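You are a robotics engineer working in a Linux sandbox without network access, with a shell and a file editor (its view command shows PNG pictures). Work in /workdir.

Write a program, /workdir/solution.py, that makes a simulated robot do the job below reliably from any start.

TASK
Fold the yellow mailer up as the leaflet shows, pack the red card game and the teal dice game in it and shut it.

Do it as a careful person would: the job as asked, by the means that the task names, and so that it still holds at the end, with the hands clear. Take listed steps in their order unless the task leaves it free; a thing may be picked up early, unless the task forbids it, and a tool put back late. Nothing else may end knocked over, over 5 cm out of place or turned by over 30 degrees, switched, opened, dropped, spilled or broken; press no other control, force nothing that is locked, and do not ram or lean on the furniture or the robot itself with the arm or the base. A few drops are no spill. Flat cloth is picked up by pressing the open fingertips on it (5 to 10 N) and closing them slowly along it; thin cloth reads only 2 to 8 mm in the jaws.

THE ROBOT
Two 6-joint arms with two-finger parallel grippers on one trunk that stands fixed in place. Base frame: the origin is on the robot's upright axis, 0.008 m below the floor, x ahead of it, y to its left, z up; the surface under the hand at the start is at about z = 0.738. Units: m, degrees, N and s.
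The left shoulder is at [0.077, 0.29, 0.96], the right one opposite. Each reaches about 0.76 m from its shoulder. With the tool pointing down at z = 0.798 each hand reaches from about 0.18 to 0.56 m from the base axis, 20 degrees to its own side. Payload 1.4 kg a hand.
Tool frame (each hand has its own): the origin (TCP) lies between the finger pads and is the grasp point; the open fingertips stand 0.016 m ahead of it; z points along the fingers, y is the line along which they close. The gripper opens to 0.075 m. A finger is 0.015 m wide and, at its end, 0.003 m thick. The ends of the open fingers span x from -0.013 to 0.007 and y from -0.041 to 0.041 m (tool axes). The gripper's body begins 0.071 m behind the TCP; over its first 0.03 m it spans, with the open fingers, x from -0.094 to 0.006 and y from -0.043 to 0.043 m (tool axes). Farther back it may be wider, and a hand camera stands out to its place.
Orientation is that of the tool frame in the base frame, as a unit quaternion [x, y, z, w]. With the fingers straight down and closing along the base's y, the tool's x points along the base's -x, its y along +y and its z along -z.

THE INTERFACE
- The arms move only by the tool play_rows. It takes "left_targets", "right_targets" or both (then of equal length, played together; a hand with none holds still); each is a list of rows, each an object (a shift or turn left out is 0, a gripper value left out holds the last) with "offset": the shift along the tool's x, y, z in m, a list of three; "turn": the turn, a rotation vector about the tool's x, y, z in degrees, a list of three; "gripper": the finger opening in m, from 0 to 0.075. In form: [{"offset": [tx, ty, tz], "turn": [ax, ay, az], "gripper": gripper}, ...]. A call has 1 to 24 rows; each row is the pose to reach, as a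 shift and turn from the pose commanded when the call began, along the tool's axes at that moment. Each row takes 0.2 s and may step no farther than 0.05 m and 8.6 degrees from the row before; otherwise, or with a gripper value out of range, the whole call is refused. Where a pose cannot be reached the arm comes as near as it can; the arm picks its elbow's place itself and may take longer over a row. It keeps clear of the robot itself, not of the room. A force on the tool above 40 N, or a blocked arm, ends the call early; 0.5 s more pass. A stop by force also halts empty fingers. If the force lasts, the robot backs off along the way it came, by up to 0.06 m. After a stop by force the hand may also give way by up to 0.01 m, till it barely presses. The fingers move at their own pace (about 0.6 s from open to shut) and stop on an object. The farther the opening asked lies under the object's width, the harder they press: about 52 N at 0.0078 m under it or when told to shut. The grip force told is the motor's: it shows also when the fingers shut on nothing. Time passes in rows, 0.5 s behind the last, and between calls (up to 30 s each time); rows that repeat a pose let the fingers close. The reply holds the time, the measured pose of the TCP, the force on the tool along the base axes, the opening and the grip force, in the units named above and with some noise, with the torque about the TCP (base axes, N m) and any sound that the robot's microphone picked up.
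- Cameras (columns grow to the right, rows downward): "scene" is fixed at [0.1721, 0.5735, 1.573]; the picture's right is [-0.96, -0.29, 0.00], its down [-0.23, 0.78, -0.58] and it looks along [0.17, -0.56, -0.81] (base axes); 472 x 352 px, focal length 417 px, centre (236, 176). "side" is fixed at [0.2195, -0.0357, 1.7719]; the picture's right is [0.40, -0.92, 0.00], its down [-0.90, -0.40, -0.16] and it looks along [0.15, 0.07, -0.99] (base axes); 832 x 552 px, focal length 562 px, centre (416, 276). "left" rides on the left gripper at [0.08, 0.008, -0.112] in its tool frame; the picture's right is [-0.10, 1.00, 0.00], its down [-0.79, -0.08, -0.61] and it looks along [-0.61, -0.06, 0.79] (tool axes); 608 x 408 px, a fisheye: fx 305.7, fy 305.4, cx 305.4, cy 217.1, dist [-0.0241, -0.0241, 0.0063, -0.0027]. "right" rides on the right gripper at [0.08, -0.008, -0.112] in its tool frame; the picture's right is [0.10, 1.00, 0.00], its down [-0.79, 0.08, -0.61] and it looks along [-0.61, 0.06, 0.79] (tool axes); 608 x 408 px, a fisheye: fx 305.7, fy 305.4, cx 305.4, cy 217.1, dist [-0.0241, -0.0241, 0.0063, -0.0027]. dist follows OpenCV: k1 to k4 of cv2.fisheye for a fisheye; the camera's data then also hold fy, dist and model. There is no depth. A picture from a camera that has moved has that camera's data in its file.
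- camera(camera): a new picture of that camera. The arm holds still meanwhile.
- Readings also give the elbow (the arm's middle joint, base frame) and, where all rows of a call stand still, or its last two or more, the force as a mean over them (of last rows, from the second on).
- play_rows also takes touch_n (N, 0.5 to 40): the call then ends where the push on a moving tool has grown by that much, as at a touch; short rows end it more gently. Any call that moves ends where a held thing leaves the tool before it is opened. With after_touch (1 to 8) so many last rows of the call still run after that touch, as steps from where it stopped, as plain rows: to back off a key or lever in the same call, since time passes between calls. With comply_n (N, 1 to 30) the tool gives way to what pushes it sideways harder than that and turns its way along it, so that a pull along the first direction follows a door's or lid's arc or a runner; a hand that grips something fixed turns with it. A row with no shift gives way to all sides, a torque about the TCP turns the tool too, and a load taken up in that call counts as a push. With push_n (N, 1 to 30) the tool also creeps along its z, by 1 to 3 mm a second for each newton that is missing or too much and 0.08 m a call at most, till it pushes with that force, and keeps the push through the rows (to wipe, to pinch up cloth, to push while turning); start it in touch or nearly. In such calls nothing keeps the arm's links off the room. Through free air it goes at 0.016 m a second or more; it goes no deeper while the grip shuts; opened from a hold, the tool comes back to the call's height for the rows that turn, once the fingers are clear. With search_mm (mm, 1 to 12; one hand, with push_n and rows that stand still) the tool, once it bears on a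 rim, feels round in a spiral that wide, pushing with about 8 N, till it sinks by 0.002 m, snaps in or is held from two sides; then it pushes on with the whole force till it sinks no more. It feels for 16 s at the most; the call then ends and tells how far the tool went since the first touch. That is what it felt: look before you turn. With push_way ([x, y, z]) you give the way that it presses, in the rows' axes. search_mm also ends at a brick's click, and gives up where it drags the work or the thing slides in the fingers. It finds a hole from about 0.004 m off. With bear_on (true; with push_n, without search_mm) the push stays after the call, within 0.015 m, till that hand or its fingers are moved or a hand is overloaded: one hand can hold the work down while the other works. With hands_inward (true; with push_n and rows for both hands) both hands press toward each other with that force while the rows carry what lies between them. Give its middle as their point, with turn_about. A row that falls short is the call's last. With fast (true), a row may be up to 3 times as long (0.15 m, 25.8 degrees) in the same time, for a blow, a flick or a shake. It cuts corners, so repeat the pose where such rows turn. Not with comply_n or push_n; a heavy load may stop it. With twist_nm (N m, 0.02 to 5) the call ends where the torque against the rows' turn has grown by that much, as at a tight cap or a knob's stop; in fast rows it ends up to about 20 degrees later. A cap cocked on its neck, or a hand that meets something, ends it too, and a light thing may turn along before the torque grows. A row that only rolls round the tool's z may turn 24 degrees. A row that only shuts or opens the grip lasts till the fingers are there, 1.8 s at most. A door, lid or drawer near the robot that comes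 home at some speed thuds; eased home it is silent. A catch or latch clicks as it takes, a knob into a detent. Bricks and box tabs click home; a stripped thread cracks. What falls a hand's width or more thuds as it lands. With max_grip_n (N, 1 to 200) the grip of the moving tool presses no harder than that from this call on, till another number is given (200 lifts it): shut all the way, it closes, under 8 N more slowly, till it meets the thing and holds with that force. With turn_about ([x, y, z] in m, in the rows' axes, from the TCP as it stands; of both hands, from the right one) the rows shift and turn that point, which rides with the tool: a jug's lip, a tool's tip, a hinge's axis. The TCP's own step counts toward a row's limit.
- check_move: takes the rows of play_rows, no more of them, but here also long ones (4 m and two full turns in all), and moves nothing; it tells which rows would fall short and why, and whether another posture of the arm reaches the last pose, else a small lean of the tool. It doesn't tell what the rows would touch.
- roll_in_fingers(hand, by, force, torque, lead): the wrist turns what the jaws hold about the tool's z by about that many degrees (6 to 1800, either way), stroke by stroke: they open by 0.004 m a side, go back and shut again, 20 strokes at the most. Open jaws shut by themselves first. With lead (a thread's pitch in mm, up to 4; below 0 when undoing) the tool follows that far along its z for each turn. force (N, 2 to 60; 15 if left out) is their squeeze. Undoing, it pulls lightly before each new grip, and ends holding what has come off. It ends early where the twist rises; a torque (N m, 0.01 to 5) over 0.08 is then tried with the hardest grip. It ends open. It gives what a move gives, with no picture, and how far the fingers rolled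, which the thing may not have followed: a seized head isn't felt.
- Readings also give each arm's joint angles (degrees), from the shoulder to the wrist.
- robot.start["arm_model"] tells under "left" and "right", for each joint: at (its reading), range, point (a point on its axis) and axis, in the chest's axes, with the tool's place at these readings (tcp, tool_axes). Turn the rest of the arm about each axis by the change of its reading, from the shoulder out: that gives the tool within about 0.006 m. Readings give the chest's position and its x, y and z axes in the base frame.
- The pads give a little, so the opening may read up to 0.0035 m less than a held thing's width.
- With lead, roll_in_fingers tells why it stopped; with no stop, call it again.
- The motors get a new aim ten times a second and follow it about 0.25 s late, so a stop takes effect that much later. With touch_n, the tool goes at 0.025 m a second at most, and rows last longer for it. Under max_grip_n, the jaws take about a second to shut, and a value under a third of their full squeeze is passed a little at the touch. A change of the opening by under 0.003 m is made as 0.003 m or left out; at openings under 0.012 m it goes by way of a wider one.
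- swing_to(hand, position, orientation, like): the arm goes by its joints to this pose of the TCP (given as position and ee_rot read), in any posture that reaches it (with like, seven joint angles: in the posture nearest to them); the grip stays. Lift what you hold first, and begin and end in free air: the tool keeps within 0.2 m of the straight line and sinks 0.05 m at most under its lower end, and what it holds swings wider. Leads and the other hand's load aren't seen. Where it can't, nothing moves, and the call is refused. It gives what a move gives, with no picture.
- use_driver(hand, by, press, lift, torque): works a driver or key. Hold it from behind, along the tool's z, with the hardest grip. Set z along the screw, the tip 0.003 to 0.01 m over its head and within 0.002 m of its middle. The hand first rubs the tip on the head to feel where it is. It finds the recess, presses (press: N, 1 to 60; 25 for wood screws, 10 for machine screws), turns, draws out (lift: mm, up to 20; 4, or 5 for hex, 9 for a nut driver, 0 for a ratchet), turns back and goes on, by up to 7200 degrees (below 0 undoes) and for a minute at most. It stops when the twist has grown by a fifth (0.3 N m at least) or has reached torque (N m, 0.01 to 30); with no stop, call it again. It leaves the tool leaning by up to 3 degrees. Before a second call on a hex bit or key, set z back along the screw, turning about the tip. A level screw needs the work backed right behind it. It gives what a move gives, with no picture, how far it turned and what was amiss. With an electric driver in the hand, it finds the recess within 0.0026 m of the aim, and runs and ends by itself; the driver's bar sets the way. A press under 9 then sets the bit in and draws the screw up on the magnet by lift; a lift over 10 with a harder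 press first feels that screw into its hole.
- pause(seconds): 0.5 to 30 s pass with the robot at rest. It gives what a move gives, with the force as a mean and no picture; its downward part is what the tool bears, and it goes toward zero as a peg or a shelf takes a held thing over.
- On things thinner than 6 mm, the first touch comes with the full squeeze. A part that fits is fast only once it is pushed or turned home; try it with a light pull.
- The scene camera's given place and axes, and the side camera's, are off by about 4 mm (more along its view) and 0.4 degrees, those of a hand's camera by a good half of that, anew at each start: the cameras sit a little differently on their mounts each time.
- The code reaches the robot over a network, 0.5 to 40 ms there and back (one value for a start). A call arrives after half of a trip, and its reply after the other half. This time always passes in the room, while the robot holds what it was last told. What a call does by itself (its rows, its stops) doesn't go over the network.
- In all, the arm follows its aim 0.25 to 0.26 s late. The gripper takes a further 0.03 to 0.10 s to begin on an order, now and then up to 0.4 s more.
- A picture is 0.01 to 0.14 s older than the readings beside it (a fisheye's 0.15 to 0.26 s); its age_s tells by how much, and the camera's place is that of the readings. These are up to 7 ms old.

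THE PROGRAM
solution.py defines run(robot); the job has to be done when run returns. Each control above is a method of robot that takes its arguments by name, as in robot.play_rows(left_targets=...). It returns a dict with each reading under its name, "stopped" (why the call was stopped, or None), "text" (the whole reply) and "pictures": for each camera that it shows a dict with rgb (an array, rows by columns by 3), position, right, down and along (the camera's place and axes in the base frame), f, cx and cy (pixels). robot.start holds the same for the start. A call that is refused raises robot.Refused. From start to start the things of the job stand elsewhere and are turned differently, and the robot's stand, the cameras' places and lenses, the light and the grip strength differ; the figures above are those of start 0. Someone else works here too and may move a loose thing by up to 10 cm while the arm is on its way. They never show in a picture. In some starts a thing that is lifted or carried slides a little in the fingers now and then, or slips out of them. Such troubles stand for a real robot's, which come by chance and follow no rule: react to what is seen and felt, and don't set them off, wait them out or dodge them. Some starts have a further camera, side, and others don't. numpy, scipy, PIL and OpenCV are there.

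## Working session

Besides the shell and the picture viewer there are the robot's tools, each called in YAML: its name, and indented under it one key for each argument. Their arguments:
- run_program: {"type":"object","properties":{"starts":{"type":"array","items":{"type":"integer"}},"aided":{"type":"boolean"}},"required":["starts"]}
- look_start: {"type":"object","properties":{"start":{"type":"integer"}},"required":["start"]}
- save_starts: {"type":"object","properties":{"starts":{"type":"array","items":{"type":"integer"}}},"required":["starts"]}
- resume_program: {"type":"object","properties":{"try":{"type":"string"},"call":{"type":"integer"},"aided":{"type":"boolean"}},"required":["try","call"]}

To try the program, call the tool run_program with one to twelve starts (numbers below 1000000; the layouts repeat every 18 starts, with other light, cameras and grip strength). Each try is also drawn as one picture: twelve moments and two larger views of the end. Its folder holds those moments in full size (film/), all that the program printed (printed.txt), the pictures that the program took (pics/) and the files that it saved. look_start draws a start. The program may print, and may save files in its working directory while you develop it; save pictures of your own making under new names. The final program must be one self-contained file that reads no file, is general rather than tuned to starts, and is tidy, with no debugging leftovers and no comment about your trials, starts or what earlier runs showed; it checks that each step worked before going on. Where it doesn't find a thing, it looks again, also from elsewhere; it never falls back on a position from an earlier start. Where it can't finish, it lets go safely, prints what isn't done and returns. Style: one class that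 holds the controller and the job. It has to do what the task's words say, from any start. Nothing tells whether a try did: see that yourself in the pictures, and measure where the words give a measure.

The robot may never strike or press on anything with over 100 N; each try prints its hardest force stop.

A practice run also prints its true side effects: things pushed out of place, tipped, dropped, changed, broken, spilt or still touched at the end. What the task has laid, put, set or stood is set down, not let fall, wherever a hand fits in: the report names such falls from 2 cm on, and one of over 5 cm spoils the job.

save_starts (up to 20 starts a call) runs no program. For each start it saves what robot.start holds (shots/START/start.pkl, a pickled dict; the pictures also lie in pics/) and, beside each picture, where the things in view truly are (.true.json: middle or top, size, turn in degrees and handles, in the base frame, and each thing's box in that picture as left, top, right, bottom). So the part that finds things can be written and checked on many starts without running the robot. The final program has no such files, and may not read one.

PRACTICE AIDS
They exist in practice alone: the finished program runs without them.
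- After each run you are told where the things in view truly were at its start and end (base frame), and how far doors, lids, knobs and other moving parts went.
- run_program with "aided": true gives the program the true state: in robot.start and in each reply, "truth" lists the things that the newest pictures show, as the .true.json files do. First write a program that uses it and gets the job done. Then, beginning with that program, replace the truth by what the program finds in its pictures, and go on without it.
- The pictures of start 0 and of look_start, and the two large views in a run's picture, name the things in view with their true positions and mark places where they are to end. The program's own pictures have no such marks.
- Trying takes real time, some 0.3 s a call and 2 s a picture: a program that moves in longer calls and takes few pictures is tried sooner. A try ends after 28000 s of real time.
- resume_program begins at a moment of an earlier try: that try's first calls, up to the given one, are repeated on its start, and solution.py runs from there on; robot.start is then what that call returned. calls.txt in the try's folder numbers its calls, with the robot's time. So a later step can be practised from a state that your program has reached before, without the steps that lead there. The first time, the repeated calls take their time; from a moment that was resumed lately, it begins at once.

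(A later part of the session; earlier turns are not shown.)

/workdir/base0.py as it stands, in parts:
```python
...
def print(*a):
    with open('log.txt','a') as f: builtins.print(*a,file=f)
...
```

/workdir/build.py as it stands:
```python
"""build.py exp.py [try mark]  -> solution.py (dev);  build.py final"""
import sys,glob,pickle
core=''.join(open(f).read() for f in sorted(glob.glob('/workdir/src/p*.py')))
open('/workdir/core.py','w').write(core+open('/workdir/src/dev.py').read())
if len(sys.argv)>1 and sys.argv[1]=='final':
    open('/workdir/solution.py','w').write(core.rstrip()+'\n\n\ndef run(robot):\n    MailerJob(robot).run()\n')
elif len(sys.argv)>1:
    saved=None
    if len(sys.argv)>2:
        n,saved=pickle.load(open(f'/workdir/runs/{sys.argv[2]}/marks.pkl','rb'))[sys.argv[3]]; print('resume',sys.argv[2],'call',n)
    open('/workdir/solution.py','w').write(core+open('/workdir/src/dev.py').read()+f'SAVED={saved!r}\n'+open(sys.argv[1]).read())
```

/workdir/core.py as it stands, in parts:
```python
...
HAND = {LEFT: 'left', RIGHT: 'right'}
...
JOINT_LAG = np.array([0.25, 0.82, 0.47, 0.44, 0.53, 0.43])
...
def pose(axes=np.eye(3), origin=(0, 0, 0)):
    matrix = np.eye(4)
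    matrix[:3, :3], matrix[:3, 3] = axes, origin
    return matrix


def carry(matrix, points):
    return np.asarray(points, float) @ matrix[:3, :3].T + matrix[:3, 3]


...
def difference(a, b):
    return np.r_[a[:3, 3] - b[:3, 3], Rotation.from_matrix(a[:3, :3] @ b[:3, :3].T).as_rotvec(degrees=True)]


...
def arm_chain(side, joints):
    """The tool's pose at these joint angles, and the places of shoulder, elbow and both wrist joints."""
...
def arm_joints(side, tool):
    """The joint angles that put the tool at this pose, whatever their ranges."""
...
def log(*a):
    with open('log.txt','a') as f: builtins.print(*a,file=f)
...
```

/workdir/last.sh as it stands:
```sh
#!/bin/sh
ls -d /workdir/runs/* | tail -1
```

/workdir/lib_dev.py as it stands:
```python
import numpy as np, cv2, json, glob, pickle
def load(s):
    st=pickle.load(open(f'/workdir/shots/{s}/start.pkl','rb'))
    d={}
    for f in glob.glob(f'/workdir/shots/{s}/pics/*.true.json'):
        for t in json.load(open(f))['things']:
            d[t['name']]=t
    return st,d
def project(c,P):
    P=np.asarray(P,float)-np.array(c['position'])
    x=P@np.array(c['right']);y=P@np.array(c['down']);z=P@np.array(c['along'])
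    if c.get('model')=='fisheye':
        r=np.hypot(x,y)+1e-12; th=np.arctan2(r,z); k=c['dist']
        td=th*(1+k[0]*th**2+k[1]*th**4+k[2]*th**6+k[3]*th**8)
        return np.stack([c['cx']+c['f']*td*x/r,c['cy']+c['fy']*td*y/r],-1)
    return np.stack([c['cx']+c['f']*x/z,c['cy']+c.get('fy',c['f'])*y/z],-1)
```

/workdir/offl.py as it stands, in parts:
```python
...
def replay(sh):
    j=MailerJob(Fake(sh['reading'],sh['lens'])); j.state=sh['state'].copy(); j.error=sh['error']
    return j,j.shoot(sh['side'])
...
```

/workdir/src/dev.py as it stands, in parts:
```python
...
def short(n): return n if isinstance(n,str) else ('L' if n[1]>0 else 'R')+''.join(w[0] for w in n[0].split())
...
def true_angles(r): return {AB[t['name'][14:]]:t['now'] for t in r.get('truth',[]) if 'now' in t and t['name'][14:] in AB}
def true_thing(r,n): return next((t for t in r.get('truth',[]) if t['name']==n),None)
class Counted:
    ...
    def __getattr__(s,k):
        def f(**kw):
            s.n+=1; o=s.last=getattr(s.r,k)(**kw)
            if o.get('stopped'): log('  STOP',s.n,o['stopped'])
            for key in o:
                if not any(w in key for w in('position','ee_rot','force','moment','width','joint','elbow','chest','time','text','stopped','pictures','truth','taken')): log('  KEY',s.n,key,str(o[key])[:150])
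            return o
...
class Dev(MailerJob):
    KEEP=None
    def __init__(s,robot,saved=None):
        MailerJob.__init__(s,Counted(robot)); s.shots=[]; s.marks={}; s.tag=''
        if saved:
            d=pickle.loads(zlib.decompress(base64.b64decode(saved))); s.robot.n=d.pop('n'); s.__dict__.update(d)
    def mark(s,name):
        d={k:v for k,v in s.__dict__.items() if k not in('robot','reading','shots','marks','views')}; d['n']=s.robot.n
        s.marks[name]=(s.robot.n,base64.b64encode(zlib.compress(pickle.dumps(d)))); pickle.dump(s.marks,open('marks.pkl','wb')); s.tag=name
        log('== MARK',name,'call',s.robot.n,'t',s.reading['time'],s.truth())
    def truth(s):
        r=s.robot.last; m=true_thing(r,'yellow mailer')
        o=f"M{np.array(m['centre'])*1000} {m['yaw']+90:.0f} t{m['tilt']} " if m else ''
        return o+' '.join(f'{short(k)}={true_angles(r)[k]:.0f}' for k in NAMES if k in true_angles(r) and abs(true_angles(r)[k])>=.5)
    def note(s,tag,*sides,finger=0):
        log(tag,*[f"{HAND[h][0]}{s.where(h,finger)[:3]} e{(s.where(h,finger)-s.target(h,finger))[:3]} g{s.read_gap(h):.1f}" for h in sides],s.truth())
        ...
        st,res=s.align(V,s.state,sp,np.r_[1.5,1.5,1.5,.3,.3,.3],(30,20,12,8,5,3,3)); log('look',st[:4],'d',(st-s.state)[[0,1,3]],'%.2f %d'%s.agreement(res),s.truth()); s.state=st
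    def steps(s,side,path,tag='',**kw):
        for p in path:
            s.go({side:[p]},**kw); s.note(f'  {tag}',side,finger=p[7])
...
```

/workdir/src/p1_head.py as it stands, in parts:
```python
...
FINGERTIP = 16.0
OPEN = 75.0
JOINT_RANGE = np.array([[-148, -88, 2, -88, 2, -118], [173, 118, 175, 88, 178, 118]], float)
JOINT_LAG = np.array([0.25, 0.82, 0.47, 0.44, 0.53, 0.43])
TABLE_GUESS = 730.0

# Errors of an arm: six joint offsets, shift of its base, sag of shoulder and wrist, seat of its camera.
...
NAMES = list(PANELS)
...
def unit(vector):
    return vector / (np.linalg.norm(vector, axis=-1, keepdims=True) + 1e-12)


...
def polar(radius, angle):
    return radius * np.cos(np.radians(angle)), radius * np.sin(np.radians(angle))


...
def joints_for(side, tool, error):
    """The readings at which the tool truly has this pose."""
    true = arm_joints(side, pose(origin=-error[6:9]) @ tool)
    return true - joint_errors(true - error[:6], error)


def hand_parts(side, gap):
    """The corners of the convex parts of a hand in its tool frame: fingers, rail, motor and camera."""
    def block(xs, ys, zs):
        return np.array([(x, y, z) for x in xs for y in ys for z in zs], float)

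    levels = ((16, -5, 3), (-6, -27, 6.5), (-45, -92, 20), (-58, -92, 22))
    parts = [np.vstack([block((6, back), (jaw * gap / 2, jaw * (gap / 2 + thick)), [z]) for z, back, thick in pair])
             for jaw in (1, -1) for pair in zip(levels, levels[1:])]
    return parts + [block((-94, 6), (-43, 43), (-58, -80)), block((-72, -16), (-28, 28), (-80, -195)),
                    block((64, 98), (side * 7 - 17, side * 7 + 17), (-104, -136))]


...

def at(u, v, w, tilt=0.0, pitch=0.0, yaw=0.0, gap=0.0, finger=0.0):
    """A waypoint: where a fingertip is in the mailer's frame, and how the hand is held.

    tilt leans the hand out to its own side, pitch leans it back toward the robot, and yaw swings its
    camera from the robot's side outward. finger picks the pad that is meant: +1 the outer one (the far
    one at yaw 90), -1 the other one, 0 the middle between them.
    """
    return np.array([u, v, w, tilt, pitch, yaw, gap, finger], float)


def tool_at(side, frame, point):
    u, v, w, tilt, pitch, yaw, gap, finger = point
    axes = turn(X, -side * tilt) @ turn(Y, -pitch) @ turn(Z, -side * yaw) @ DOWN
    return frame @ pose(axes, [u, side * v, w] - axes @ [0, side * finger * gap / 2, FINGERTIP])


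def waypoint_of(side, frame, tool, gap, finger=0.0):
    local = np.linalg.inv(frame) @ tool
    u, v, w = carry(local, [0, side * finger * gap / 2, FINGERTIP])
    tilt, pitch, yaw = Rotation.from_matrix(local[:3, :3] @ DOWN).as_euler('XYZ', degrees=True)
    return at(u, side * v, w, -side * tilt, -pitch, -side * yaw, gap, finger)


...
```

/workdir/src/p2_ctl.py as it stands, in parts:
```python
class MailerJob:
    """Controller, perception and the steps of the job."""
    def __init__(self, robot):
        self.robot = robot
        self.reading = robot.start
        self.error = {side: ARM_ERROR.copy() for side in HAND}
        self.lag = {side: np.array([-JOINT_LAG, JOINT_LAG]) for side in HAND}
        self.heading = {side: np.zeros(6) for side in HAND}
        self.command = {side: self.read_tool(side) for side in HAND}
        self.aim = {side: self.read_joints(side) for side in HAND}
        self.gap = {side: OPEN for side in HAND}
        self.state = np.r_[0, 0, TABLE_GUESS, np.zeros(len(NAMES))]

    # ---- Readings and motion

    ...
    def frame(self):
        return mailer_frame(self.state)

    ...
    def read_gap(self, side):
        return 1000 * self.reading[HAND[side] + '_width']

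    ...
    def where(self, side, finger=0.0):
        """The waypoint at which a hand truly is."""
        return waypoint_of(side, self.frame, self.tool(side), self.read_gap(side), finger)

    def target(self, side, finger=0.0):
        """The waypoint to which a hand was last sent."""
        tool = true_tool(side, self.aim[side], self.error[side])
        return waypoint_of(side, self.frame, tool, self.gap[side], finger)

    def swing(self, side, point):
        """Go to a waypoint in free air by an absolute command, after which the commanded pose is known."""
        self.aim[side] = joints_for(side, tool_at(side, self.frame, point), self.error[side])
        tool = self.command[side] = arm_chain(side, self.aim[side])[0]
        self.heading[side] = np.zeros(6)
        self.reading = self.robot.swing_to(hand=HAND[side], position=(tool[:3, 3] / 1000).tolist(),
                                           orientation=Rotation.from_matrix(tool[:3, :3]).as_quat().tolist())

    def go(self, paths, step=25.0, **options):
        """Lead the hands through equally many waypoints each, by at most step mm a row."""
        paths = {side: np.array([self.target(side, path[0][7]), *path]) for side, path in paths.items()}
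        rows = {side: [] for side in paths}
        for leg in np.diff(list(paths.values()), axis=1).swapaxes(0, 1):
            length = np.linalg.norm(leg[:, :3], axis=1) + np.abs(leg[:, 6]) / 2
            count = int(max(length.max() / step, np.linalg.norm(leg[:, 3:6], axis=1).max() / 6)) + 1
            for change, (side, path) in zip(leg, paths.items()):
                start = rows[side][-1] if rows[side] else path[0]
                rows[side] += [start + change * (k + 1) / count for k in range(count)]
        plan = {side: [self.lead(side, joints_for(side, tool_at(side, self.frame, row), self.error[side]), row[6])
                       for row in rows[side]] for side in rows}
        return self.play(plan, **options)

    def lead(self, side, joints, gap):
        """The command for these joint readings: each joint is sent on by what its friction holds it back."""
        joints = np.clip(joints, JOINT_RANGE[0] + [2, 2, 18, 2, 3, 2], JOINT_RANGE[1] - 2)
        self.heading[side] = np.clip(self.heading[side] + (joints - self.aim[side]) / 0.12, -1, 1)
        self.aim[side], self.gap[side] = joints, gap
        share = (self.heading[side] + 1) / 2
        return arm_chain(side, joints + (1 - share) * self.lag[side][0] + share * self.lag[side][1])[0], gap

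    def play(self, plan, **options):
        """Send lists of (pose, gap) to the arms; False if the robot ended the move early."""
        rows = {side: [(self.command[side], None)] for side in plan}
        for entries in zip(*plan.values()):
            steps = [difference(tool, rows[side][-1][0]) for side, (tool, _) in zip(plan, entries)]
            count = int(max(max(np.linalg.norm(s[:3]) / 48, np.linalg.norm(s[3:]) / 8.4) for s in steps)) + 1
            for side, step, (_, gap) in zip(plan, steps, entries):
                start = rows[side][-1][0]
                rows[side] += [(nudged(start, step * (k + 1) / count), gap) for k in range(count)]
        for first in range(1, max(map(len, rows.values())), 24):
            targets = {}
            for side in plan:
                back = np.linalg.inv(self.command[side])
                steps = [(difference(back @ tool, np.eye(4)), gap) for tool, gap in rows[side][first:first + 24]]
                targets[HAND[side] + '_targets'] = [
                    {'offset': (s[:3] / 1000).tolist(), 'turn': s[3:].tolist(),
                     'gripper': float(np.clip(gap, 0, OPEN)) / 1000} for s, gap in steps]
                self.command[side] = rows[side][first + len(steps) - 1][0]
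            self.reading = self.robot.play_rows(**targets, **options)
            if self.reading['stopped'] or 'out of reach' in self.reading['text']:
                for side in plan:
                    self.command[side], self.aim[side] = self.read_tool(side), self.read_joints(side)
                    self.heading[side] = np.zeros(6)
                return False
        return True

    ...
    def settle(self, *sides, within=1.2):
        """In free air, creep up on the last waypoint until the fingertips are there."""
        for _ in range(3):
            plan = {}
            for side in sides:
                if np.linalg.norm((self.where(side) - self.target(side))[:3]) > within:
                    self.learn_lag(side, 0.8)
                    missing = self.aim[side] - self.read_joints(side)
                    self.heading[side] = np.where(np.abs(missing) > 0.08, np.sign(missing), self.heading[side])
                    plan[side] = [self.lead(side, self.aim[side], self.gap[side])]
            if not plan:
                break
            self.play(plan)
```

```bash
cd /workdir && d=$(./last.sh) && cut -c1-330 $d/log.txt && cat > k1.py <<E
from core import *
D=pickle.load(open('$d/D.pkl','rb'))
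for h in HAND:
    T_=[];E_=[]
    for hh,o,d,cmd,r in D:
        if hh!=h: continue
        T=pose(Rotation.from_quat(r[HAND[h]+'_ee_rot']).as_matrix(),np.array(r[HAND[h]+'_position'])*1000); q=arm_joints(h,T)
        J=np.array([difference(arm_chain(h,q+e*.01)[0],T)/.01 for e in np.eye(6)])*np.r_[[.0573]*3,1,1,1]
        T_.append(-J@np.r_[r[HAND[h]+'_mean force'],r[HAND[h]+'_moment']]); E_.append(arm_joints(h,cmd)-q)
    T_=np.array(T_);E_=np.array(E_); c=(T_*E_).sum(0)/(T_*T_).sum(0); print('deg/Nm',['%.3f'%x for x in c],'res',['%.2f'%x for x in (E_-c*T_).std(0)],'maxdeg',abs(E_).max(0))
E
python k1.py
```

```text
  KEY 38 right hand would fall short row 2 (row 2: the arm would meet the robot's body; short by 0.129 m and 0.0 degrees; no clear posture reaches the last pose from here)
  KEY 39 right hand would fall short row 2 (row 2: the arm would meet the robot's body; short by 0.101 m and 0.0 degrees; no clear posture reaches the last pose from here)
  KEY 40 right hand would fall short row 2 (row 2: the arm would meet the robot's body; short by 0.037 m and 0.0 degrees; no clear posture reaches the last pose from here; it does with th
p12 150 [(229, "the robot's body"), (201, "the robot's body"), (137, "the robot's body")]
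  KEY 41 right hand would fall short row 2 (row 2: the arm would meet the robot's body; short by 0.129 m and 0.0 degrees; no clear posture reaches the last pose from here)
  KEY 42 right hand would fall short row 2 (row 2: the arm would meet the robot's body; short by 0.101 m and 0.0 degrees; no clear posture reaches the last pose from here)
  KEY 43 every row is in reach 
p12 60 [(229, "the robot's body"), (201, "the robot's body"), 'every row is in reach']
  KEY 44 right hand would fall short row 2 (row 2: the arm would meet the robot's body; short by 0.128 m and 0.0 degrees; no clear posture reaches the last pose from here)
  KEY 45 right hand would fall short row 2 (row 2: the arm would meet the robot's body; short by 0.101 m and 0.0 degrees; no clear posture reaches the last pose from here)
  KEY 46 every row is in reach 
p12 -30 [(228, "the robot's body"), (201, "the robot's body"), 'every row is in reach']
  KEY 47 right hand would fall short row 2 (row 2: the arm would meet the robot's body; short by 0.108 m and 0.0 degrees; no clear posture reaches the last pose from here)
  KEY 48 right hand would fall short row 2 (row 2: the arm would meet the robot's body; short by 0.084 m and 0.0 degrees; no clear posture reaches the last pose from here)
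  KEY 49 right hand would fall short row 2 (row 2: the arm would meet the robot's body; short by 0.008 m and 0.0 degrees; no clear posture reaches the last pose from here; it does with th
p0 150 [(208, "the robot's body"), (184, "the robot's body"), (108, "the robot's body")]
  KEY 50 right hand would fall short row 2 (row 2: the arm would meet the robot's body; short by 0.108 m and 0.0 degrees; no clear posture reaches the last pose from here)
  KEY 51 right hand would fall short row 2 (row 2: the arm would meet the robot's body; short by 0.084 m and 0.0 degrees; no clear posture reaches the last pose from here)
  KEY 52 every row is in reach 
p0 60 [(208, "the robot's body"), (184, "the robot's body"), 'every row is in reach']
  KEY 53 right hand would fall short row 2 (row 2: the arm would meet the robot's body; short by 0.108 m and 0.0 degrees; no clear posture reaches the last pose from here)
  KEY 54 right hand would fall short row 2 (row 2: the arm would meet the robot's body; short by 0.084 m and 0.0 degrees; no clear posture reaches the last pose from here)
  KEY 55 every row is in reach 
p0 -30 [(208, "the robot's body"), (184, "the robot's body"), 'every row is in reach']
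  KEY 56 right hand would fall short row 2 (row 2: the arm would meet the robot's body; short by 0.209 m and 0.0 degrees; no clear posture reaches the last pose from here)
  KEY 57 right hand would fall short row 2 (row 2: the arm would meet the robot's body; short by 0.094 m and 0.0 degrees; no clear posture reaches the last pose from here)
  KEY 58 every row is in reach 
nat 150 [(309, "the robot's body"), (194, "the robot's body"), 'every row is in reach']
  KEY 59 right hand would fall short row 2 (row 2: the arm would meet the robot's body; short by 0.209 m and 0.0 degrees; no clear posture reaches the last pose from here)
  KEY 60 right hand would fall short row 2 (row 2: the arm would meet the robot's body; short by 0.095 m and 0.0 degrees; no clear posture reaches the last pose from here)
  KEY 61 every row is in reach 
nat 60 [(309, "the robot's body"), (195, "the robot's body"), 'every row is in reach']
  KEY 62 right hand would fall short row 2 (row 2: the arm would meet the robot's body; short by 0.209 m and 0.0 degrees; no clear posture reaches the last pose from here)
  KEY 63 right hand would fall short row 2 (row 2: the arm would meet the robot's body; short by 0.094 m and 0.0 degrees; no clear posture reaches the last pose from here)
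  KEY 64 right hand would fall short row 2 (row 2: the arm would meet the robot's body; short by 0.026 m and 0.0 degrees; no clear posture reaches the last pose from here; it does with th
nat -30 [(309, "the robot's body"), (194, "the robot's body"), (126, "the robot's body")]
(35, 5, 60) [-3.15, 2.86, 7.98] l[19.8 47.7  8.3] e[-0.2 -2.3 14.3] g0.0 M[382. -55. 733.] -13 t0 
(35, 5, 60) [-6.02, 5.38, 12.42] l[19.3 46.6  7.7] e[-0.7 -3.4 23.7] g0.0 M[382. -55. 733.] -13 t0 
(10, 12, 90) [-1.08, 0.86, 8.33] l[20.5 48.5  7.3] e[ 0.5 -1.5 13.3] g0.0 M[386. -62. 733.] -13 t0 
(10, 12, 90) [-6.41, 5.89, 12.87] l[21.  49.2  6.3] e[ 1.  -0.8 22.3] g0.0 M[386. -62. 733.] -13 t0 
(20, 20, 0) [-1.68, 1.79, 7.94] l[22.6 46.1  7.5] e[ 2.6 -3.9 13.5] g0.0 M[388. -64. 733.] -13 t0 
(20, 20, 0) [-6.73, 5.87, 13.71] l[24.3 43.4  6.7] e[ 4.3 -6.6 22.7] g0.0 M[390. -66. 733.] -14 t0 
(50, 0, 0) [-5.98, 1.28, 4.88] l[21.4 46.1  5. ] e[ 1.4 -3.9 11. ] g0.0 M[395. -72. 733.] -14 t0 
(50, 0, 0) [-7.21, 3.5, 7.97] l[20.6 44.6  4.3] e[ 0.6 -5.4 20.3] g0.0 M[395. -72. 733.] -14 t0 
END t 135.3 calls 130 M[430. -41. 733.] -14 t0 
deg/Nm ['0.325', '0.916', '0.332', '0.993', '2.261', '2.177'] res ['0.35', '0.90', '0.34', '1.34', '1.28', '0.39'] maxdeg [1.1 3.8 1.7 4.1 3.9 1.3]
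deg/Nm ['0.621', '0.846', '0.510', '1.661', '2.728', '3.158'] res ['0.21', '0.59', '0.20', '1.63', '1.41', '0.39'] maxdeg [1.1 4.1 1.5 4.9 4.5 1.5]
```

```bash
cd /workdir && cat > k1.py <<E
from core import *
np.set_printoptions(precision=2)
D=pickle.load(open('runs/013_start3/D.pkl','rb'))
for h in HAND:
    A=[];B=[];E_=[]
    for hh,o,d,cmd,r in D:
        if hh!=h: continue
        T=pose(Rotation.from_quat(r[HAND[h]+'_ee_rot']).as_matrix(),np.array(r[HAND[h]+'_position'])*1000); q=arm_joints(h,T)
        J=np.array([difference(arm_chain(h,q+e*.01)[0],T)/.01 for e in np.eye(6)])*np.r_[[.0573]*3,1,1,1]
        A.append(-J[:,:3]@r[HAND[h]+'_mean force']); B.append(-J[:,3:]@r[HAND[h]+'_moment']); E_.append(arm_joints(h,cmd)-q)
        if h==1 and o[0] in(35,10) and d[1]==0: print(d,E_[-1],A[-1],B[-1])
    A,B,E_=map(np.array,(A,B,E_))
    for k in range(6):
        M=np.c_[A[:,k],B[:,k],np.ones(len(A))]; c=np.linalg.lstsq(M,E_[:,k],rcond=None)[0]; print(k,c,'%.2f'%(E_[:,k]-M@c).std())
E
python k1.py
```

```text
(0, 0, -6) [-0.15  2.7   0.44 -2.01 -0.15 -0.09] [ 0.05  2.63  0.31 -0.68  0.47 -0.18] [ 0.01 -0.06 -0.06 -0.06 -0.13 -0.  ]
(0, 0, -16) [ 0.3   3.67  0.62 -3.28  1.49 -0.16] [ 0.06  3.79 -0.08 -1.39  0.78 -0.33] [-0.06 -0.08 -0.08 -0.08 -0.05  0.02]
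(8, 0, -16) [ 0.3   3.28  0.1  -3.56  2.49 -1.31] [ 0.05  3.16 -0.38 -1.48  0.72 -0.32] [ 0.03 -0.09 -0.09 -0.09 -0.1  -0.05]
(-8, 0, -16) [ 0.97  1.56  1.61 -1.6   2.66 -0.32] [ 1.72  3.73  3.26  1.3  -0.15  0.15] [-0.01 -0.05 -0.05 -0.05  0.01 -0.02]
(0, 0, -6) [ 0.14  2.71  0.21 -1.58  0.38 -0.28] [-0.03  3.41  1.53  0.   -0.23  0.02] [ 0.02 -0.04 -0.04 -0.04  0.08 -0.04]
(0, 0, -16) [-0.04  3.82  0.44 -2.99 -0.34 -0.29] [ 0.1   3.9  -0.17 -1.58 -0.42 -0.19] [ 0.01 -0.04 -0.04 -0.04  0.06 -0.03]
(8, 0, -16) [-0.67  3.7  -0.06 -4.12 -0.89 -0.83] [-0.5   3.52 -0.89 -2.13 -0.19 -0.31] [ 0.02 -0.09 -0.09 -0.09  0.   -0.02]
(-8, 0, -16) [ 0.06  2.    1.1  -1.84 -0.98  0.14] [ 0.08  4.19  3.37  1.24 -0.3   0.22] [ 0.03 -0.1  -0.1  -0.1   0.02 -0.04]
0 [ 0.19 -5.74  0.11] 0.26
1 [ 0.41 -0.3   1.53] 0.77
2 [ 0.32 -2.76  0.04] 0.31
3 [ 0.59 10.78 -0.33] 1.19
4 [ 1.83 10.44  0.7 ] 1.03
5 [ 1.35  7.23 -0.14] 0.33
0 [ 0.49 -2.37  0.04] 0.18
1 [0.75 0.54 0.33] 0.58
2 [0.46 0.66 0.24] 0.19
3 [ 1.05 11.27  0.38] 1.32
4 [ 1.91 13.04  0.74] 1.17
5 [ 2.17  5.55 -0.21] 0.37
```

```bash
cd /workdir && cat > k1.py <<E
from core import *
np.set_printoptions(precision=2)
D=pickle.load(open('runs/013_start3/D.pkl','rb'))
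for h in HAND:
  for lam in (0,.1,.3,1,3,10,1e4):
    A=[];B=[]
    for hh,o,d,cmd,r in D:
        if hh!=h: continue
        T=pose(Rotation.from_quat(r[HAND[h]+'_ee_rot']).as_matrix(),np.array(r[HAND[h]+'_position'])*1000); q=arm_joints(h,T)
        J=np.array([difference(arm_chain(h,q+e*.01)[0],T)/.01 for e in np.eye(6)])*np.r_[[.0573]*3,1,1,1]
        P=np.linalg.solve(J.T@J+np.diag([0,0,0,lam,lam,lam]),J.T)
        A.append(-P[:3]*np.radians(arm_joints(h,cmd)-q)); B.append(r[HAND[h]+'_mean force'])
    A=np.vstack(A);B=np.ravel(B); k=np.linalg.lstsq(A,B,rcond=None)[0]; print(h,lam,k,'%.2f'%(B-A@k).std())
E
python k1.py
```

```text
1 0 [58.67 61.98 48.72 18.37 12.77  8.33] 1.79
1 0.1 [ 89.97  68.06  66.88  13.11 -26.92  -0.29] 1.58
1 0.3 [ 88.61  74.84  80.9    2.77 -25.32   0.08] 1.64
1 1 [81.01 70.4  93.18 16.24 11.84  7.  ] 1.84
1 3 [ 85.57  67.47 102.4   23.13  18.58   1.63] 1.94
1 10 [ 86.14  66.67 107.89  24.66  19.42  31.9 ] 1.99
1 10000.0 [ 84.53  66.15 110.54  23.59  16.64 143.86] 2.01
-1 0 [62.3  67.99 52.11 14.55  9.82  7.04] 0.83
-1 0.1 [61.79 68.81 60.78 13.76 16.34 19.48] 0.78
-1 0.3 [69.61 69.29 68.59 12.35 20.09 23.1 ] 0.83
-1 1 [85.02 69.49 76.27 11.28 20.72 19.64] 0.95
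-1 3 [94.4  69.43 81.26 11.52 20.24 13.9 ] 1.02
-1 10 [98.41 69.45 84.42 11.74 20.08  6.71] 1.06
-1 10000.0 [99.52 69.49 86.   11.76 19.77  9.08] 1.08
```

```bash
cd /workdir && sed -i 's/for lam in (0,.1,.3,1,3,10,1e4)/for lam in (0,)/; s/A.append(-P\[:3\]\*np.radians(arm_joints(h,cmd)-q)); B.append(r\[HAND\[h\]+._mean force.\])/W=np.r_[1,1,1,15,15,15]; A.append(-P*W[:,None]*np.radians(arm_joints(h,cmd)-q)); B.append(W*np.r_[r[HAND[h]+"_mean force"],r[HAND[h]+"_moment"]])/' k1.py && echo "    print(np.round(abs((B-A@k).reshape(-1,6)).max(1),1))" >> k1.py && python k1.py
```

```text
1 0 [17.66 20.62  5.07  8.47  4.65 -4.96] 3.96
[ 4.9  8.1  6.8  4.9  6.9  7.6  5.5  8.6  8.4  5.2  8.4  7.9  5.2  9.7  8.3  4.6 10.2  7.9  4.5  5.8  6.7 10.1  7.7  3.9]
-1 0 [15.96 40.69 12.87 10.33  8.91 -1.21] 3.78
[ 4.9  7.6  6.2  4.6 11.6  6.2  5.9  6.7  6.1  5.8  5.1  6.4  5.2  7.6  6.9  5.5 13.3  7.1  6.3  5.1  3.6 10.2  7.7  3. ]
```

```bash
cd /workdir && cat > k2.py <<E
from core import *
np.set_printoptions(precision=2)
D=pickle.load(open('runs/013_start3/D.pkl','rb'))
for h in HAND:
    S=[]
    for hh,o,d,cmd,r in D:
        if hh!=h: continue
        T=pose(Rotation.from_quat(r[HAND[h]+'_ee_rot']).as_matrix(),np.array(r[HAND[h]+'_position'])*1000); q=arm_joints(h,T)
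        J=np.array([(carry(arm_chain(h,q+e*.01)[0],[0,0,16])-carry(T,[0,0,16]))/.01 for e in np.eye(6)])*.0573
        S.append((J,arm_joints(h,cmd)-q,r[HAND[h]+'_mean force']))
    def res(x,show=0):
        K=np.exp(np.r_[x[0],np.log(75),x[1:]]); o=[]
        for J,e,f in S:
            A=J*57.3/K[:,None]/JOINT_LAG[:,None]; F=np.linalg.lstsq(A,e/JOINT_LAG,rcond=None)[0]; o.append(A@F-e/JOINT_LAG)
            if show and len(o)<8: print(-F,f)
        return np.ravel(o)
    r=least_squares(res,np.log([75,75,10,10,10])); print(np.exp(r.x),r.fun.std()*1.41); res(r.x,h==1)
E
python k2.py
```

```text
[  0.   311.29   8.34  18.91  19.09] 1.1972007203750747
[-1.4   1.24  4.2 ] [-3.15, 2.86, 7.98]
[-2.59  2.32  9.38] [-6.02, 5.38, 12.42]
[-2.85  2.54 11.51] [-6.0, 5.31, 10.87]
[-2.14  1.91  9.52] [5.5, 0.09, 6.24]
[-1.81  1.6  10.9 ] [-7.8, 4.14, 9.98]
[-2.56  2.31 10.72] [-6.26, 7.93, 11.18]
[-1.58  1.39  7.01] [-1.08, 0.86, 8.33]
[ 24.66 111.73  10.48  17.87  17.79] 1.1312786287906416
```

```bash
cd /workdir
cat > t4.py <<'E'
from lib_dev import *
ims=[]
for s in range(18):
    st,d=load(s); m=d['yellow mailer']; O=np.array(m['centre']); a=np.radians(m['yaw']+90); c=st['pictures']['side']
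    U,V=np.meshgrid(np.arange(.5,-.25,-.0025),np.arange(.29,-.29,-.0025),indexing='ij')
    G=np.stack([U*np.cos(a)-V*np.sin(a),U*np.sin(a)+V*np.cos(a),U*0],-1)+O; p=project(c,G).astype(np.float32)
    im=cv2.remap(c['rgb'],p[...,0],p[...,1],cv2.INTER_LINEAR)[...,::-1].copy()
    for u in(-.15,.35,.4): im[int((.5-u)/.0025),::3]=(0,0,255)
    cv2.putText(im,f"{s} x{O[0]:.2f}",(2,14),0,.5,(255,0,0),2); ims.append(im)
cv2.imwrite('v/m.png',np.vstack([np.hstack(ims[i:i+6]) for i in(0,6,12)]))
E
python t4.py
```

```text
(no output)
```

View /workdir/v/m.png

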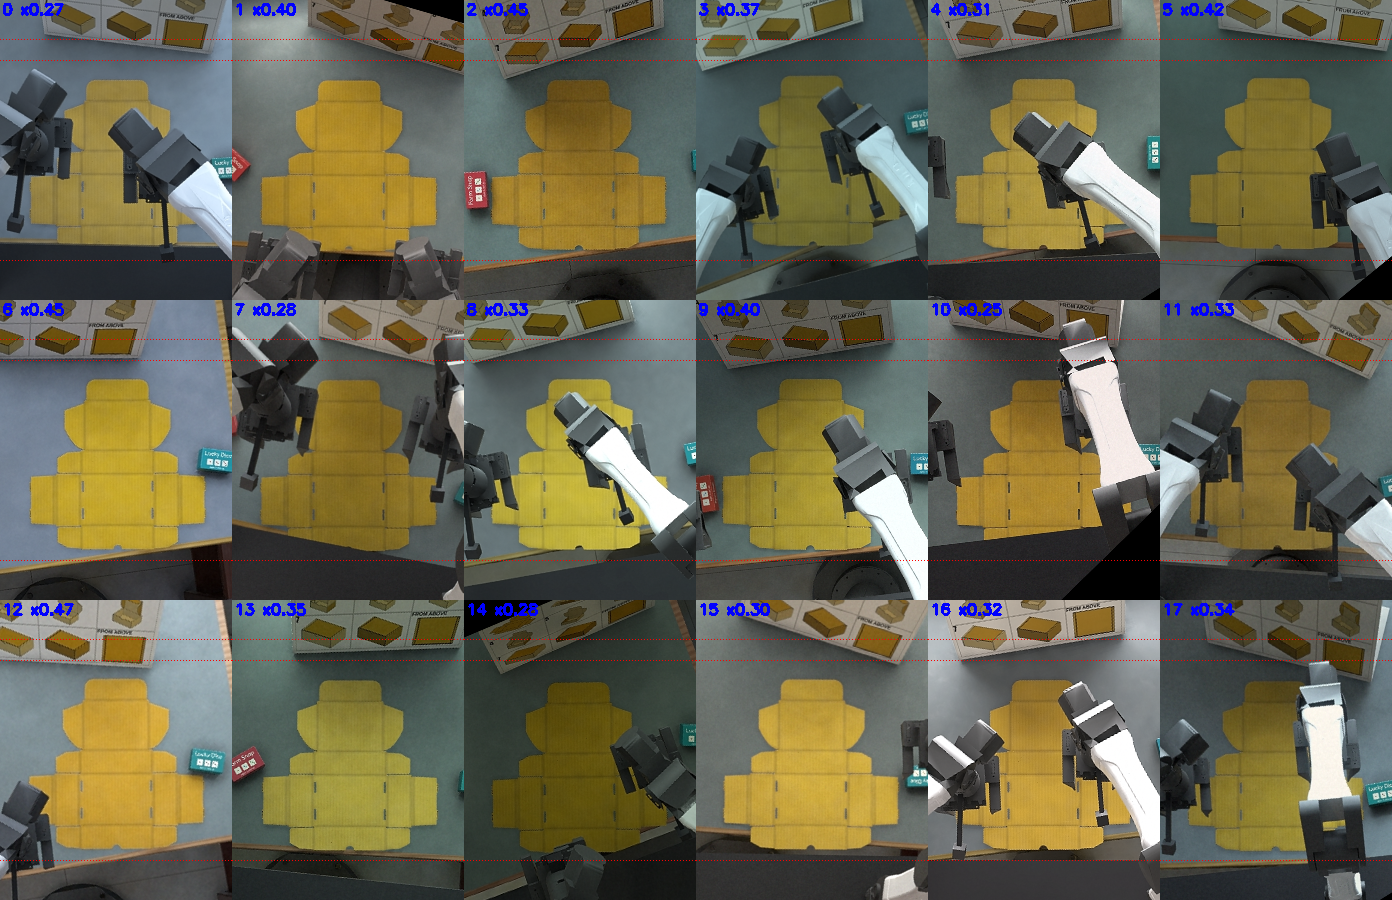

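```bash
cd /workdir
python - <<'E'
s=open('src/p1_head.py').read()
s=s.replace("TABLE_GUESS = 730.0\n","JOINT_STIFFNESS = np.array([72, 72, 72, 10, 12, 12.0])  # N m per radian\nTABLE_GUESS = 730.0\n")
s=s.replace("gap=0.0, finger=0.0):\n    \"\"\"A waypoint: where a fingertip is in the mailer's frame, and how the hand is held.","gap=0.0, finger=0.0, force=(0, 0, 0)):\n    \"\"\"A waypoint: where a fingertip is in the mailer's frame, how the hand is held and what it pushes with (N).")
s=s.replace("yaw, gap, finger], float)","yaw, gap, finger, *force], float)")
s=s.replace("    u, v, w, tilt, pitch, yaw, gap, finger = point\n","    u, v, w, tilt, pitch, yaw, gap, finger = point[:8]\n")
s=s.replace("def waypoint_of(side, frame, tool, gap, finger=0.0):","def waypoint_of(side, frame, tool, gap, finger=0.0, force=(0, 0, 0)):")
s=s.replace("-side * yaw, gap, finger)\n","-side * yaw, gap, finger, force)\n")
s=s.replace("def tool_at(","def pushing(u=0.0, v=0.0, w=0.0):\n    return at(0, 0, 0, force=(u, v, w))\n\n\ndef tool_at(")
s=s.replace("def hand_parts(",'''def levers(side, joints):
    """How far the fingertips move (m) for a radian of each joint."""
    tips = [carry(arm_chain(side, joints + step)[0], [0, 0, FINGERTIP]) for step in np.eye(7, 6) * 0.01]
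    return np.degrees(np.array(tips[:6]) - tips[6]) / 10


def hand_parts(''')
open('src/p1_head.py','w').write(s)
s=open('src/p2_ctl.py').read()
s=s.replace("        self.gap = {side: OPEN for side in HAND}\n","        self.gap = {side: OPEN for side in HAND}\n        self.force = {side: np.zeros(3) for side in HAND}\n        self.strain = {side: np.zeros(6) for side in HAND}\n")
s=s.replace("tool, self.gap[side], finger)","tool, self.gap[side], finger, self.force[side])")
s=s.replace("""        plan = {side: [self.lead(side, joints_for(side, tool_at(side, self.frame, row), self.error[side]), row[6])
                       for row in rows[side]] for side in rows}
        return self.play(plan, **options)
""","""        return self.play({side: [self.lead(side, row) for row in rows[side]] for side in rows}, **options)
""")
s=s.replace("+ np.abs(leg[:, 6]) / 2\n","+ np.abs(leg[:, 6]) / 2 + 2 * np.linalg.norm(leg[:, 8:], axis=1)\n")
a=s.index("    def lead(");b=s.index("    def play(")
s=s[:a]+'''    def lead(self, side, point):
        """The command for a waypoint: each soft joint is sent on by what the push and its friction hold it back."""
        joints = joints_for(side, tool_at(side, self.frame, point), self.error[side])
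        joints = np.clip(joints, JOINT_RANGE[0] + [2, 2, 18, 2, 3, 2], JOINT_RANGE[1] - 2)
        force = self.frame[:3, :3] @ (point[8:] * [1, side, 1])
        strain = np.degrees(levers(side, joints) @ force / JOINT_STIFFNESS)
        change = joints + strain - self.aim[side] - self.strain[side]
        self.heading[side] = np.clip(self.heading[side] + change / 0.12, -1, 1)
        self.aim[side], self.strain[side], self.gap[side], self.force[side] = joints, strain, point[6], point[8:]
        share = (self.heading[side] + 1) / 2
        joints = joints + strain + (1 - share) * self.lag[side][0] + share * self.lag[side][1]
        return arm_chain(side, np.clip(joints, JOINT_RANGE[0] + 1, JOINT_RANGE[1] - 1))[0], point[6]

'''+s[b:]
s=s.replace("""                    self.heading[side] = np.zeros(6)
                return False""","""                    self.heading[side], self.strain[side], self.force[side] = np.zeros(6), np.zeros(6), np.zeros(3)
                return False""")
s=s.replace("self.lead(side, self.aim[side], self.gap[side])","self.lead(side, self.target(side))")
s+='''    def shove(self, paths, limit=8.0, step=8.0):
        """Follow waypoints against resistance: the push along the way grows, up to limit, as the finger lags."""
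        push, way = dict.fromkeys(paths, 0.0), dict.fromkeys(paths, X)
        for points in zip(*paths.values()):
            points = dict(zip(paths, points))
            for side, point in points.items():
                travel = (point - self.target(side, point[7]))[:3]
                way[side] = unit(travel) if np.linalg.norm(travel) > 1.5 else way[side]
            if not self.go({side: [points[side] + pushing(*push[side] * way[side])] for side in paths}, step):
                return False
            for side, point in points.items():
                arms = levers(side, self.aim[side]) @ self.frame[:3, :3] @ (way[side] * [1, side, 1])
                behind = (point - self.where(side, point[7]))[:3] @ way[side]
                push[side] = np.clip(push[side] + behind / (1000 * np.sum(arms ** 2 / JOINT_STIFFNESS)), 0, limit)
        return True

'''
open('src/p2_ctl.py','w').write(s)
s=open('src/dev.py').read()
s=s.replace("    def steps(s,",'''    def go(s,paths,step=25.,**kw):
        o=MailerJob.go(s,paths,step,**kw)
        if s.VERB:
            log(f' {s.robot.n}',*[f"{HAND[h][0]}{np.round(s.where(h,p[-1][7])[:3]).astype(int)} e{np.round((s.where(h,p[-1][7])-p[-1])[:3]).astype(int)} f{np.round(s.force[h]).astype(int)} g{s.read_gap(h):.0f}" for h,p in paths.items()],s.truth(True))
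        return o
    def steps(s,''').replace("    KEEP=None","    VERB=False; prev={}")
a=s.index("    def truth(s)");b=s.index("    def note(")
s=s[:a]+'''    def truth(s,changes=False):
        r=s.robot.last; m=true_thing(r,'yellow mailer'); A=true_angles(r); d={short(k):f'={A[k]+.001:.0f}' for k in NAMES if k in A}
        if m: d['M']=f"{np.round(np.array(m['centre'])*1000).astype(int)} {m['yaw']+90:.0f}"+(f" tilt{m['tilt']}" if m['tilt'] else '')
        o=' '.join(k+v for k,v in d.items() if v!=(Dev.prev.get(k,'=0') if changes else '=0')); Dev.prev.update(d); return o
'''+s[b:]
open('src/dev.py','w').write(s)
E
cat > e3.py <<'E'
def experiment(j):
    j.VERB=True; W=-1
    H=at(-40,70,6,45,10,90)
    p=at(90,165,2,25,10)
    j.go({W:[p+at(0,0,100),p+at(0,0,15)],-W:[H+at(0,0,100),H+at(0,0,15)]})
    j.go({W:[p+pushing(w=-1.5)],-W:[H,H+pushing(w=-15)]},step=10)
    j.go({W:[at(90,152,2,25,10,force=(0,-4,-1.5))]},step=5)
    P=[]
    for a in (12,25,38,48):
        c,s=polar(61,a); P.append(at(90,90+c,2+s,25,10,force=(0,-2.5*c/61,-2.5*s/61)))
    j.shove({W:P},limit=2)
    j.go({W:[at(90,160,35,25,10),at(95,170,15,48,30)]}); j.mark('pried')
    j.go({W:[at(95,165,4,48,30,force=(0,0,-1))]},step=10)
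    j.shove({W:[at(100,v,4,48,30,force=(0,0,-.5)) for v in(130,105,92)]+[at(104,v,w,48,30) for v,w in((82,6),(72,8),(65,10),(65,10))]},limit=5)
    j.mark('under')
E
python build.py e3.py 012_start3 drag; cat > show.sh <<'E'
d=$(./last.sh); cut -c1-${1:-170} $d/log.txt; python - <<P
import cv2,glob
f=cv2.imread('$d/film.png'); cv2.imwrite('v/end.png',f[600:]); cv2.imwrite('v/film.png',f)
P
E
chmod +x show.sh
```

```text
resume 012_start3 call 36
```

resume_program:
  try: "012_start3"
  call: 36
  aided: true

```text
start 3: the program ran to its end; ended at 41 s after 1 calls; force stops 0; side effects: none; picture: runs/014_start3/film.png
truly, at the start (base frame, m): yellow mailer middle [0.369, -0.066, 0.733], turned -104.0 degrees; red card game middle [0.392, 0.307, 0.743], turned 127.0 degrees; yellow mailer inside top [0.372, -0.067, 0.735], turned -104.0 degrees; teal dice game middle [0.482, -0.372, 0.744], turned -94.0 degrees; yellow mailer left front ear middle [0.307, 0.071, 0.733], turned to -0.0 degrees (shut 90.0, open 0.0); yellow mailer right outer wall middle [0.339, -0.186, 0.733], turned to 0.0 degrees (shut 90.0, open 0.0); yellow mailer right wall top middle [0.332, -0.218, 0.733], turned to 0.0 degrees (shut 90.0, open 0.0); yellow mailer left outer wall middle [0.398, 0.053, 0.733], turned to 0.0 degrees (shut 90.0, open 0.0); yellow mailer right back ear middle [0.43, -0.203, 0.733], turned to 0.0 degrees (shut 90.0, open 0.0); yellow mailer left wall top middle [0.405, 0.085, 0.733], turned to 0.0 degrees (shut 90.0, open 0.0); yellow mailer right inner wall middle [0.324, -0.249, 0.733], turned to 0.0 degrees (shut 90.0, open 0.0); yellow mailer left inner wall middle [0.413, 0.117, 0.733], turned to 0.0 degrees (shut 90.0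, open 0.0); yellow mailer right front ear middle [0.251, -0.159, 0.733], turned to -0.0 degrees (shut 90.0, open 0.0); yellow mailer front wall middle [0.278, -0.044, 0.733], turned to 0.0 degrees (shut 90.0, open 0.0); yellow mailer back wall middle [0.46, -0.088, 0.733], turned to -0.0 degrees (shut 90.0, open 0.0); yellow mailer left back ear middle [0.486, 0.027, 0.733], turned to 0.0 degrees (shut 90.0, open 0.0)
truly, at the end (base frame, m): yellow mailer middle [0.381, -0.054, 0.733], turned -103.0 degrees; red card game middle [0.392, 0.307, 0.743], turned 127.0 degrees; yellow mailer inside top [0.385, -0.055, 0.735], turned -103.0 degrees; teal dice game middle [0.482, -0.372, 0.744], turned -94.0 degrees; yellow mailer right back ear middle [0.444, -0.191, 0.733], turned to 0.0 degrees (shut 90.0, open 0.0); yellow mailer left outer wall middle [0.41, 0.065, 0.733], turned to 0.0 degrees (shut 90.0, open 0.0); yellow mailer left front ear middle [0.319, 0.082, 0.733], turned to 0.0 degrees (shut 90.0, open 0.0); yellow mailer left wall top middle [0.418, 0.097, 0.733], turned to -0.0 degrees (shut 90.0, open 0.0); yellow mailer right wall top middle [0.345, -0.206, 0.733], turned to 0.0 degrees (shut 90.0, open 0.0); yellow mailer right inner wall middle [0.338, -0.237, 0.733], turned to -0.0 degrees (shut 90.0, open 0.0); yellow mailer front wall middle [0.291, -0.033, 0.733], turned to 0.0 degrees (shut 90.0, open 0.0); yellow mailer right outer wall middle [0.353, -0.174, 0.733], turned to 0.0 degrees (shut 90.0, open 0.0); yellow mailer left inner wall middle [0.425, 0.129, 0.733], turned to -0.0 degrees (shut 90.0, open 0.0); yellow mailer right lid wing middle [0.539, -0.199, 0.733], turned to 0.0 degrees (shut 90.0, open 0.0); yellow mailer left back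 ear middle [0.499, 0.039, 0.733], turned to 0.0 degrees (shut 90.0, open 0.0); yellow mailer back wall middle [0.473, -0.076, 0.733], turned to 0.0 degrees (shut 90.0, open 0.0)
truly, parts that move: yellow mailer left front ear turns from 90 (shut) to 0 (open) degrees: -0 at the start, -0 to -0 on the way, 0 at the end; yellow mailer right outer wall turns from 90 (shut) to 0 (open) degrees: 0 at the start, 0 to 0 on the way, 0 at the end; yellow mailer right wall top turns from 90 (shut) to 0 (open) degrees: 0 at the start, 0 to 0 on the way, 0 at the end; yellow mailer left outer wall turns from 90 (shut) to 0 (open) degrees: 0 at the start, 0 to 0 on the way, 0 at the end; yellow mailer right back ear turns from 90 (shut) to 0 (open) degrees: 0 at the start, 0 to 0 on the way, 0 at the end; yellow mailer left wall top turns from 90 (shut) to 0 (open) degrees: 0 at the start, 0 to 0 on the way, -0 at the end; yellow mailer right inner wall turns from 90 (shut) to 0 (open) degrees: 0 at the start, 0 to 0 on the way, -0 at the end; yellow mailer left inner wall turns from 90 (shut) to 0 (open) degrees: 0 at the start, 0 to 0 on the way, -0 at the end
```

```bash
cd /workdir && ./show.sh
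```

```text
 37 r[ 89 165  16] e[-1  0 -1] f[0 0 0] g0 l[-41  69  20] e[-1 -1 -1] f[0 0 0] g0 M[381 -54 733] -13
Traceback (most recent call last):
  File "solution.py", line 707, in run
    try: experiment(j)
         ~~~~~~~~~~^^^
  File "solution.py", line 717, in experiment
    j.go({W:[p+pushing(w=-1.5)],-W:[H,H+pushing(w=-15)]},step=10)
    ~~~~^^^^^^^^^^^^^^^^^^^^^^^^^^^^^^^^^^^^^^^^^^^^^^^^^^^^^^^^^
  File "solution.py", line 698, in go
    o=MailerJob.go(s,paths,step,**kw)
  File "solution.py", line 335, in go
    for leg in np.diff(list(paths.values()), axis=1).swapaxes(0, 1):
               ~~~~~~~^^^^^^^^^^^^^^^^^^^^^^^^^^^^^^
ValueError: setting an array element with a sequence. The requested array has an inhomogeneous shape after 1 dimensions. The detected shape was (2,) + inhomogeneous part.

END t 41.0 calls 37 M[381 -54 733] -13
```

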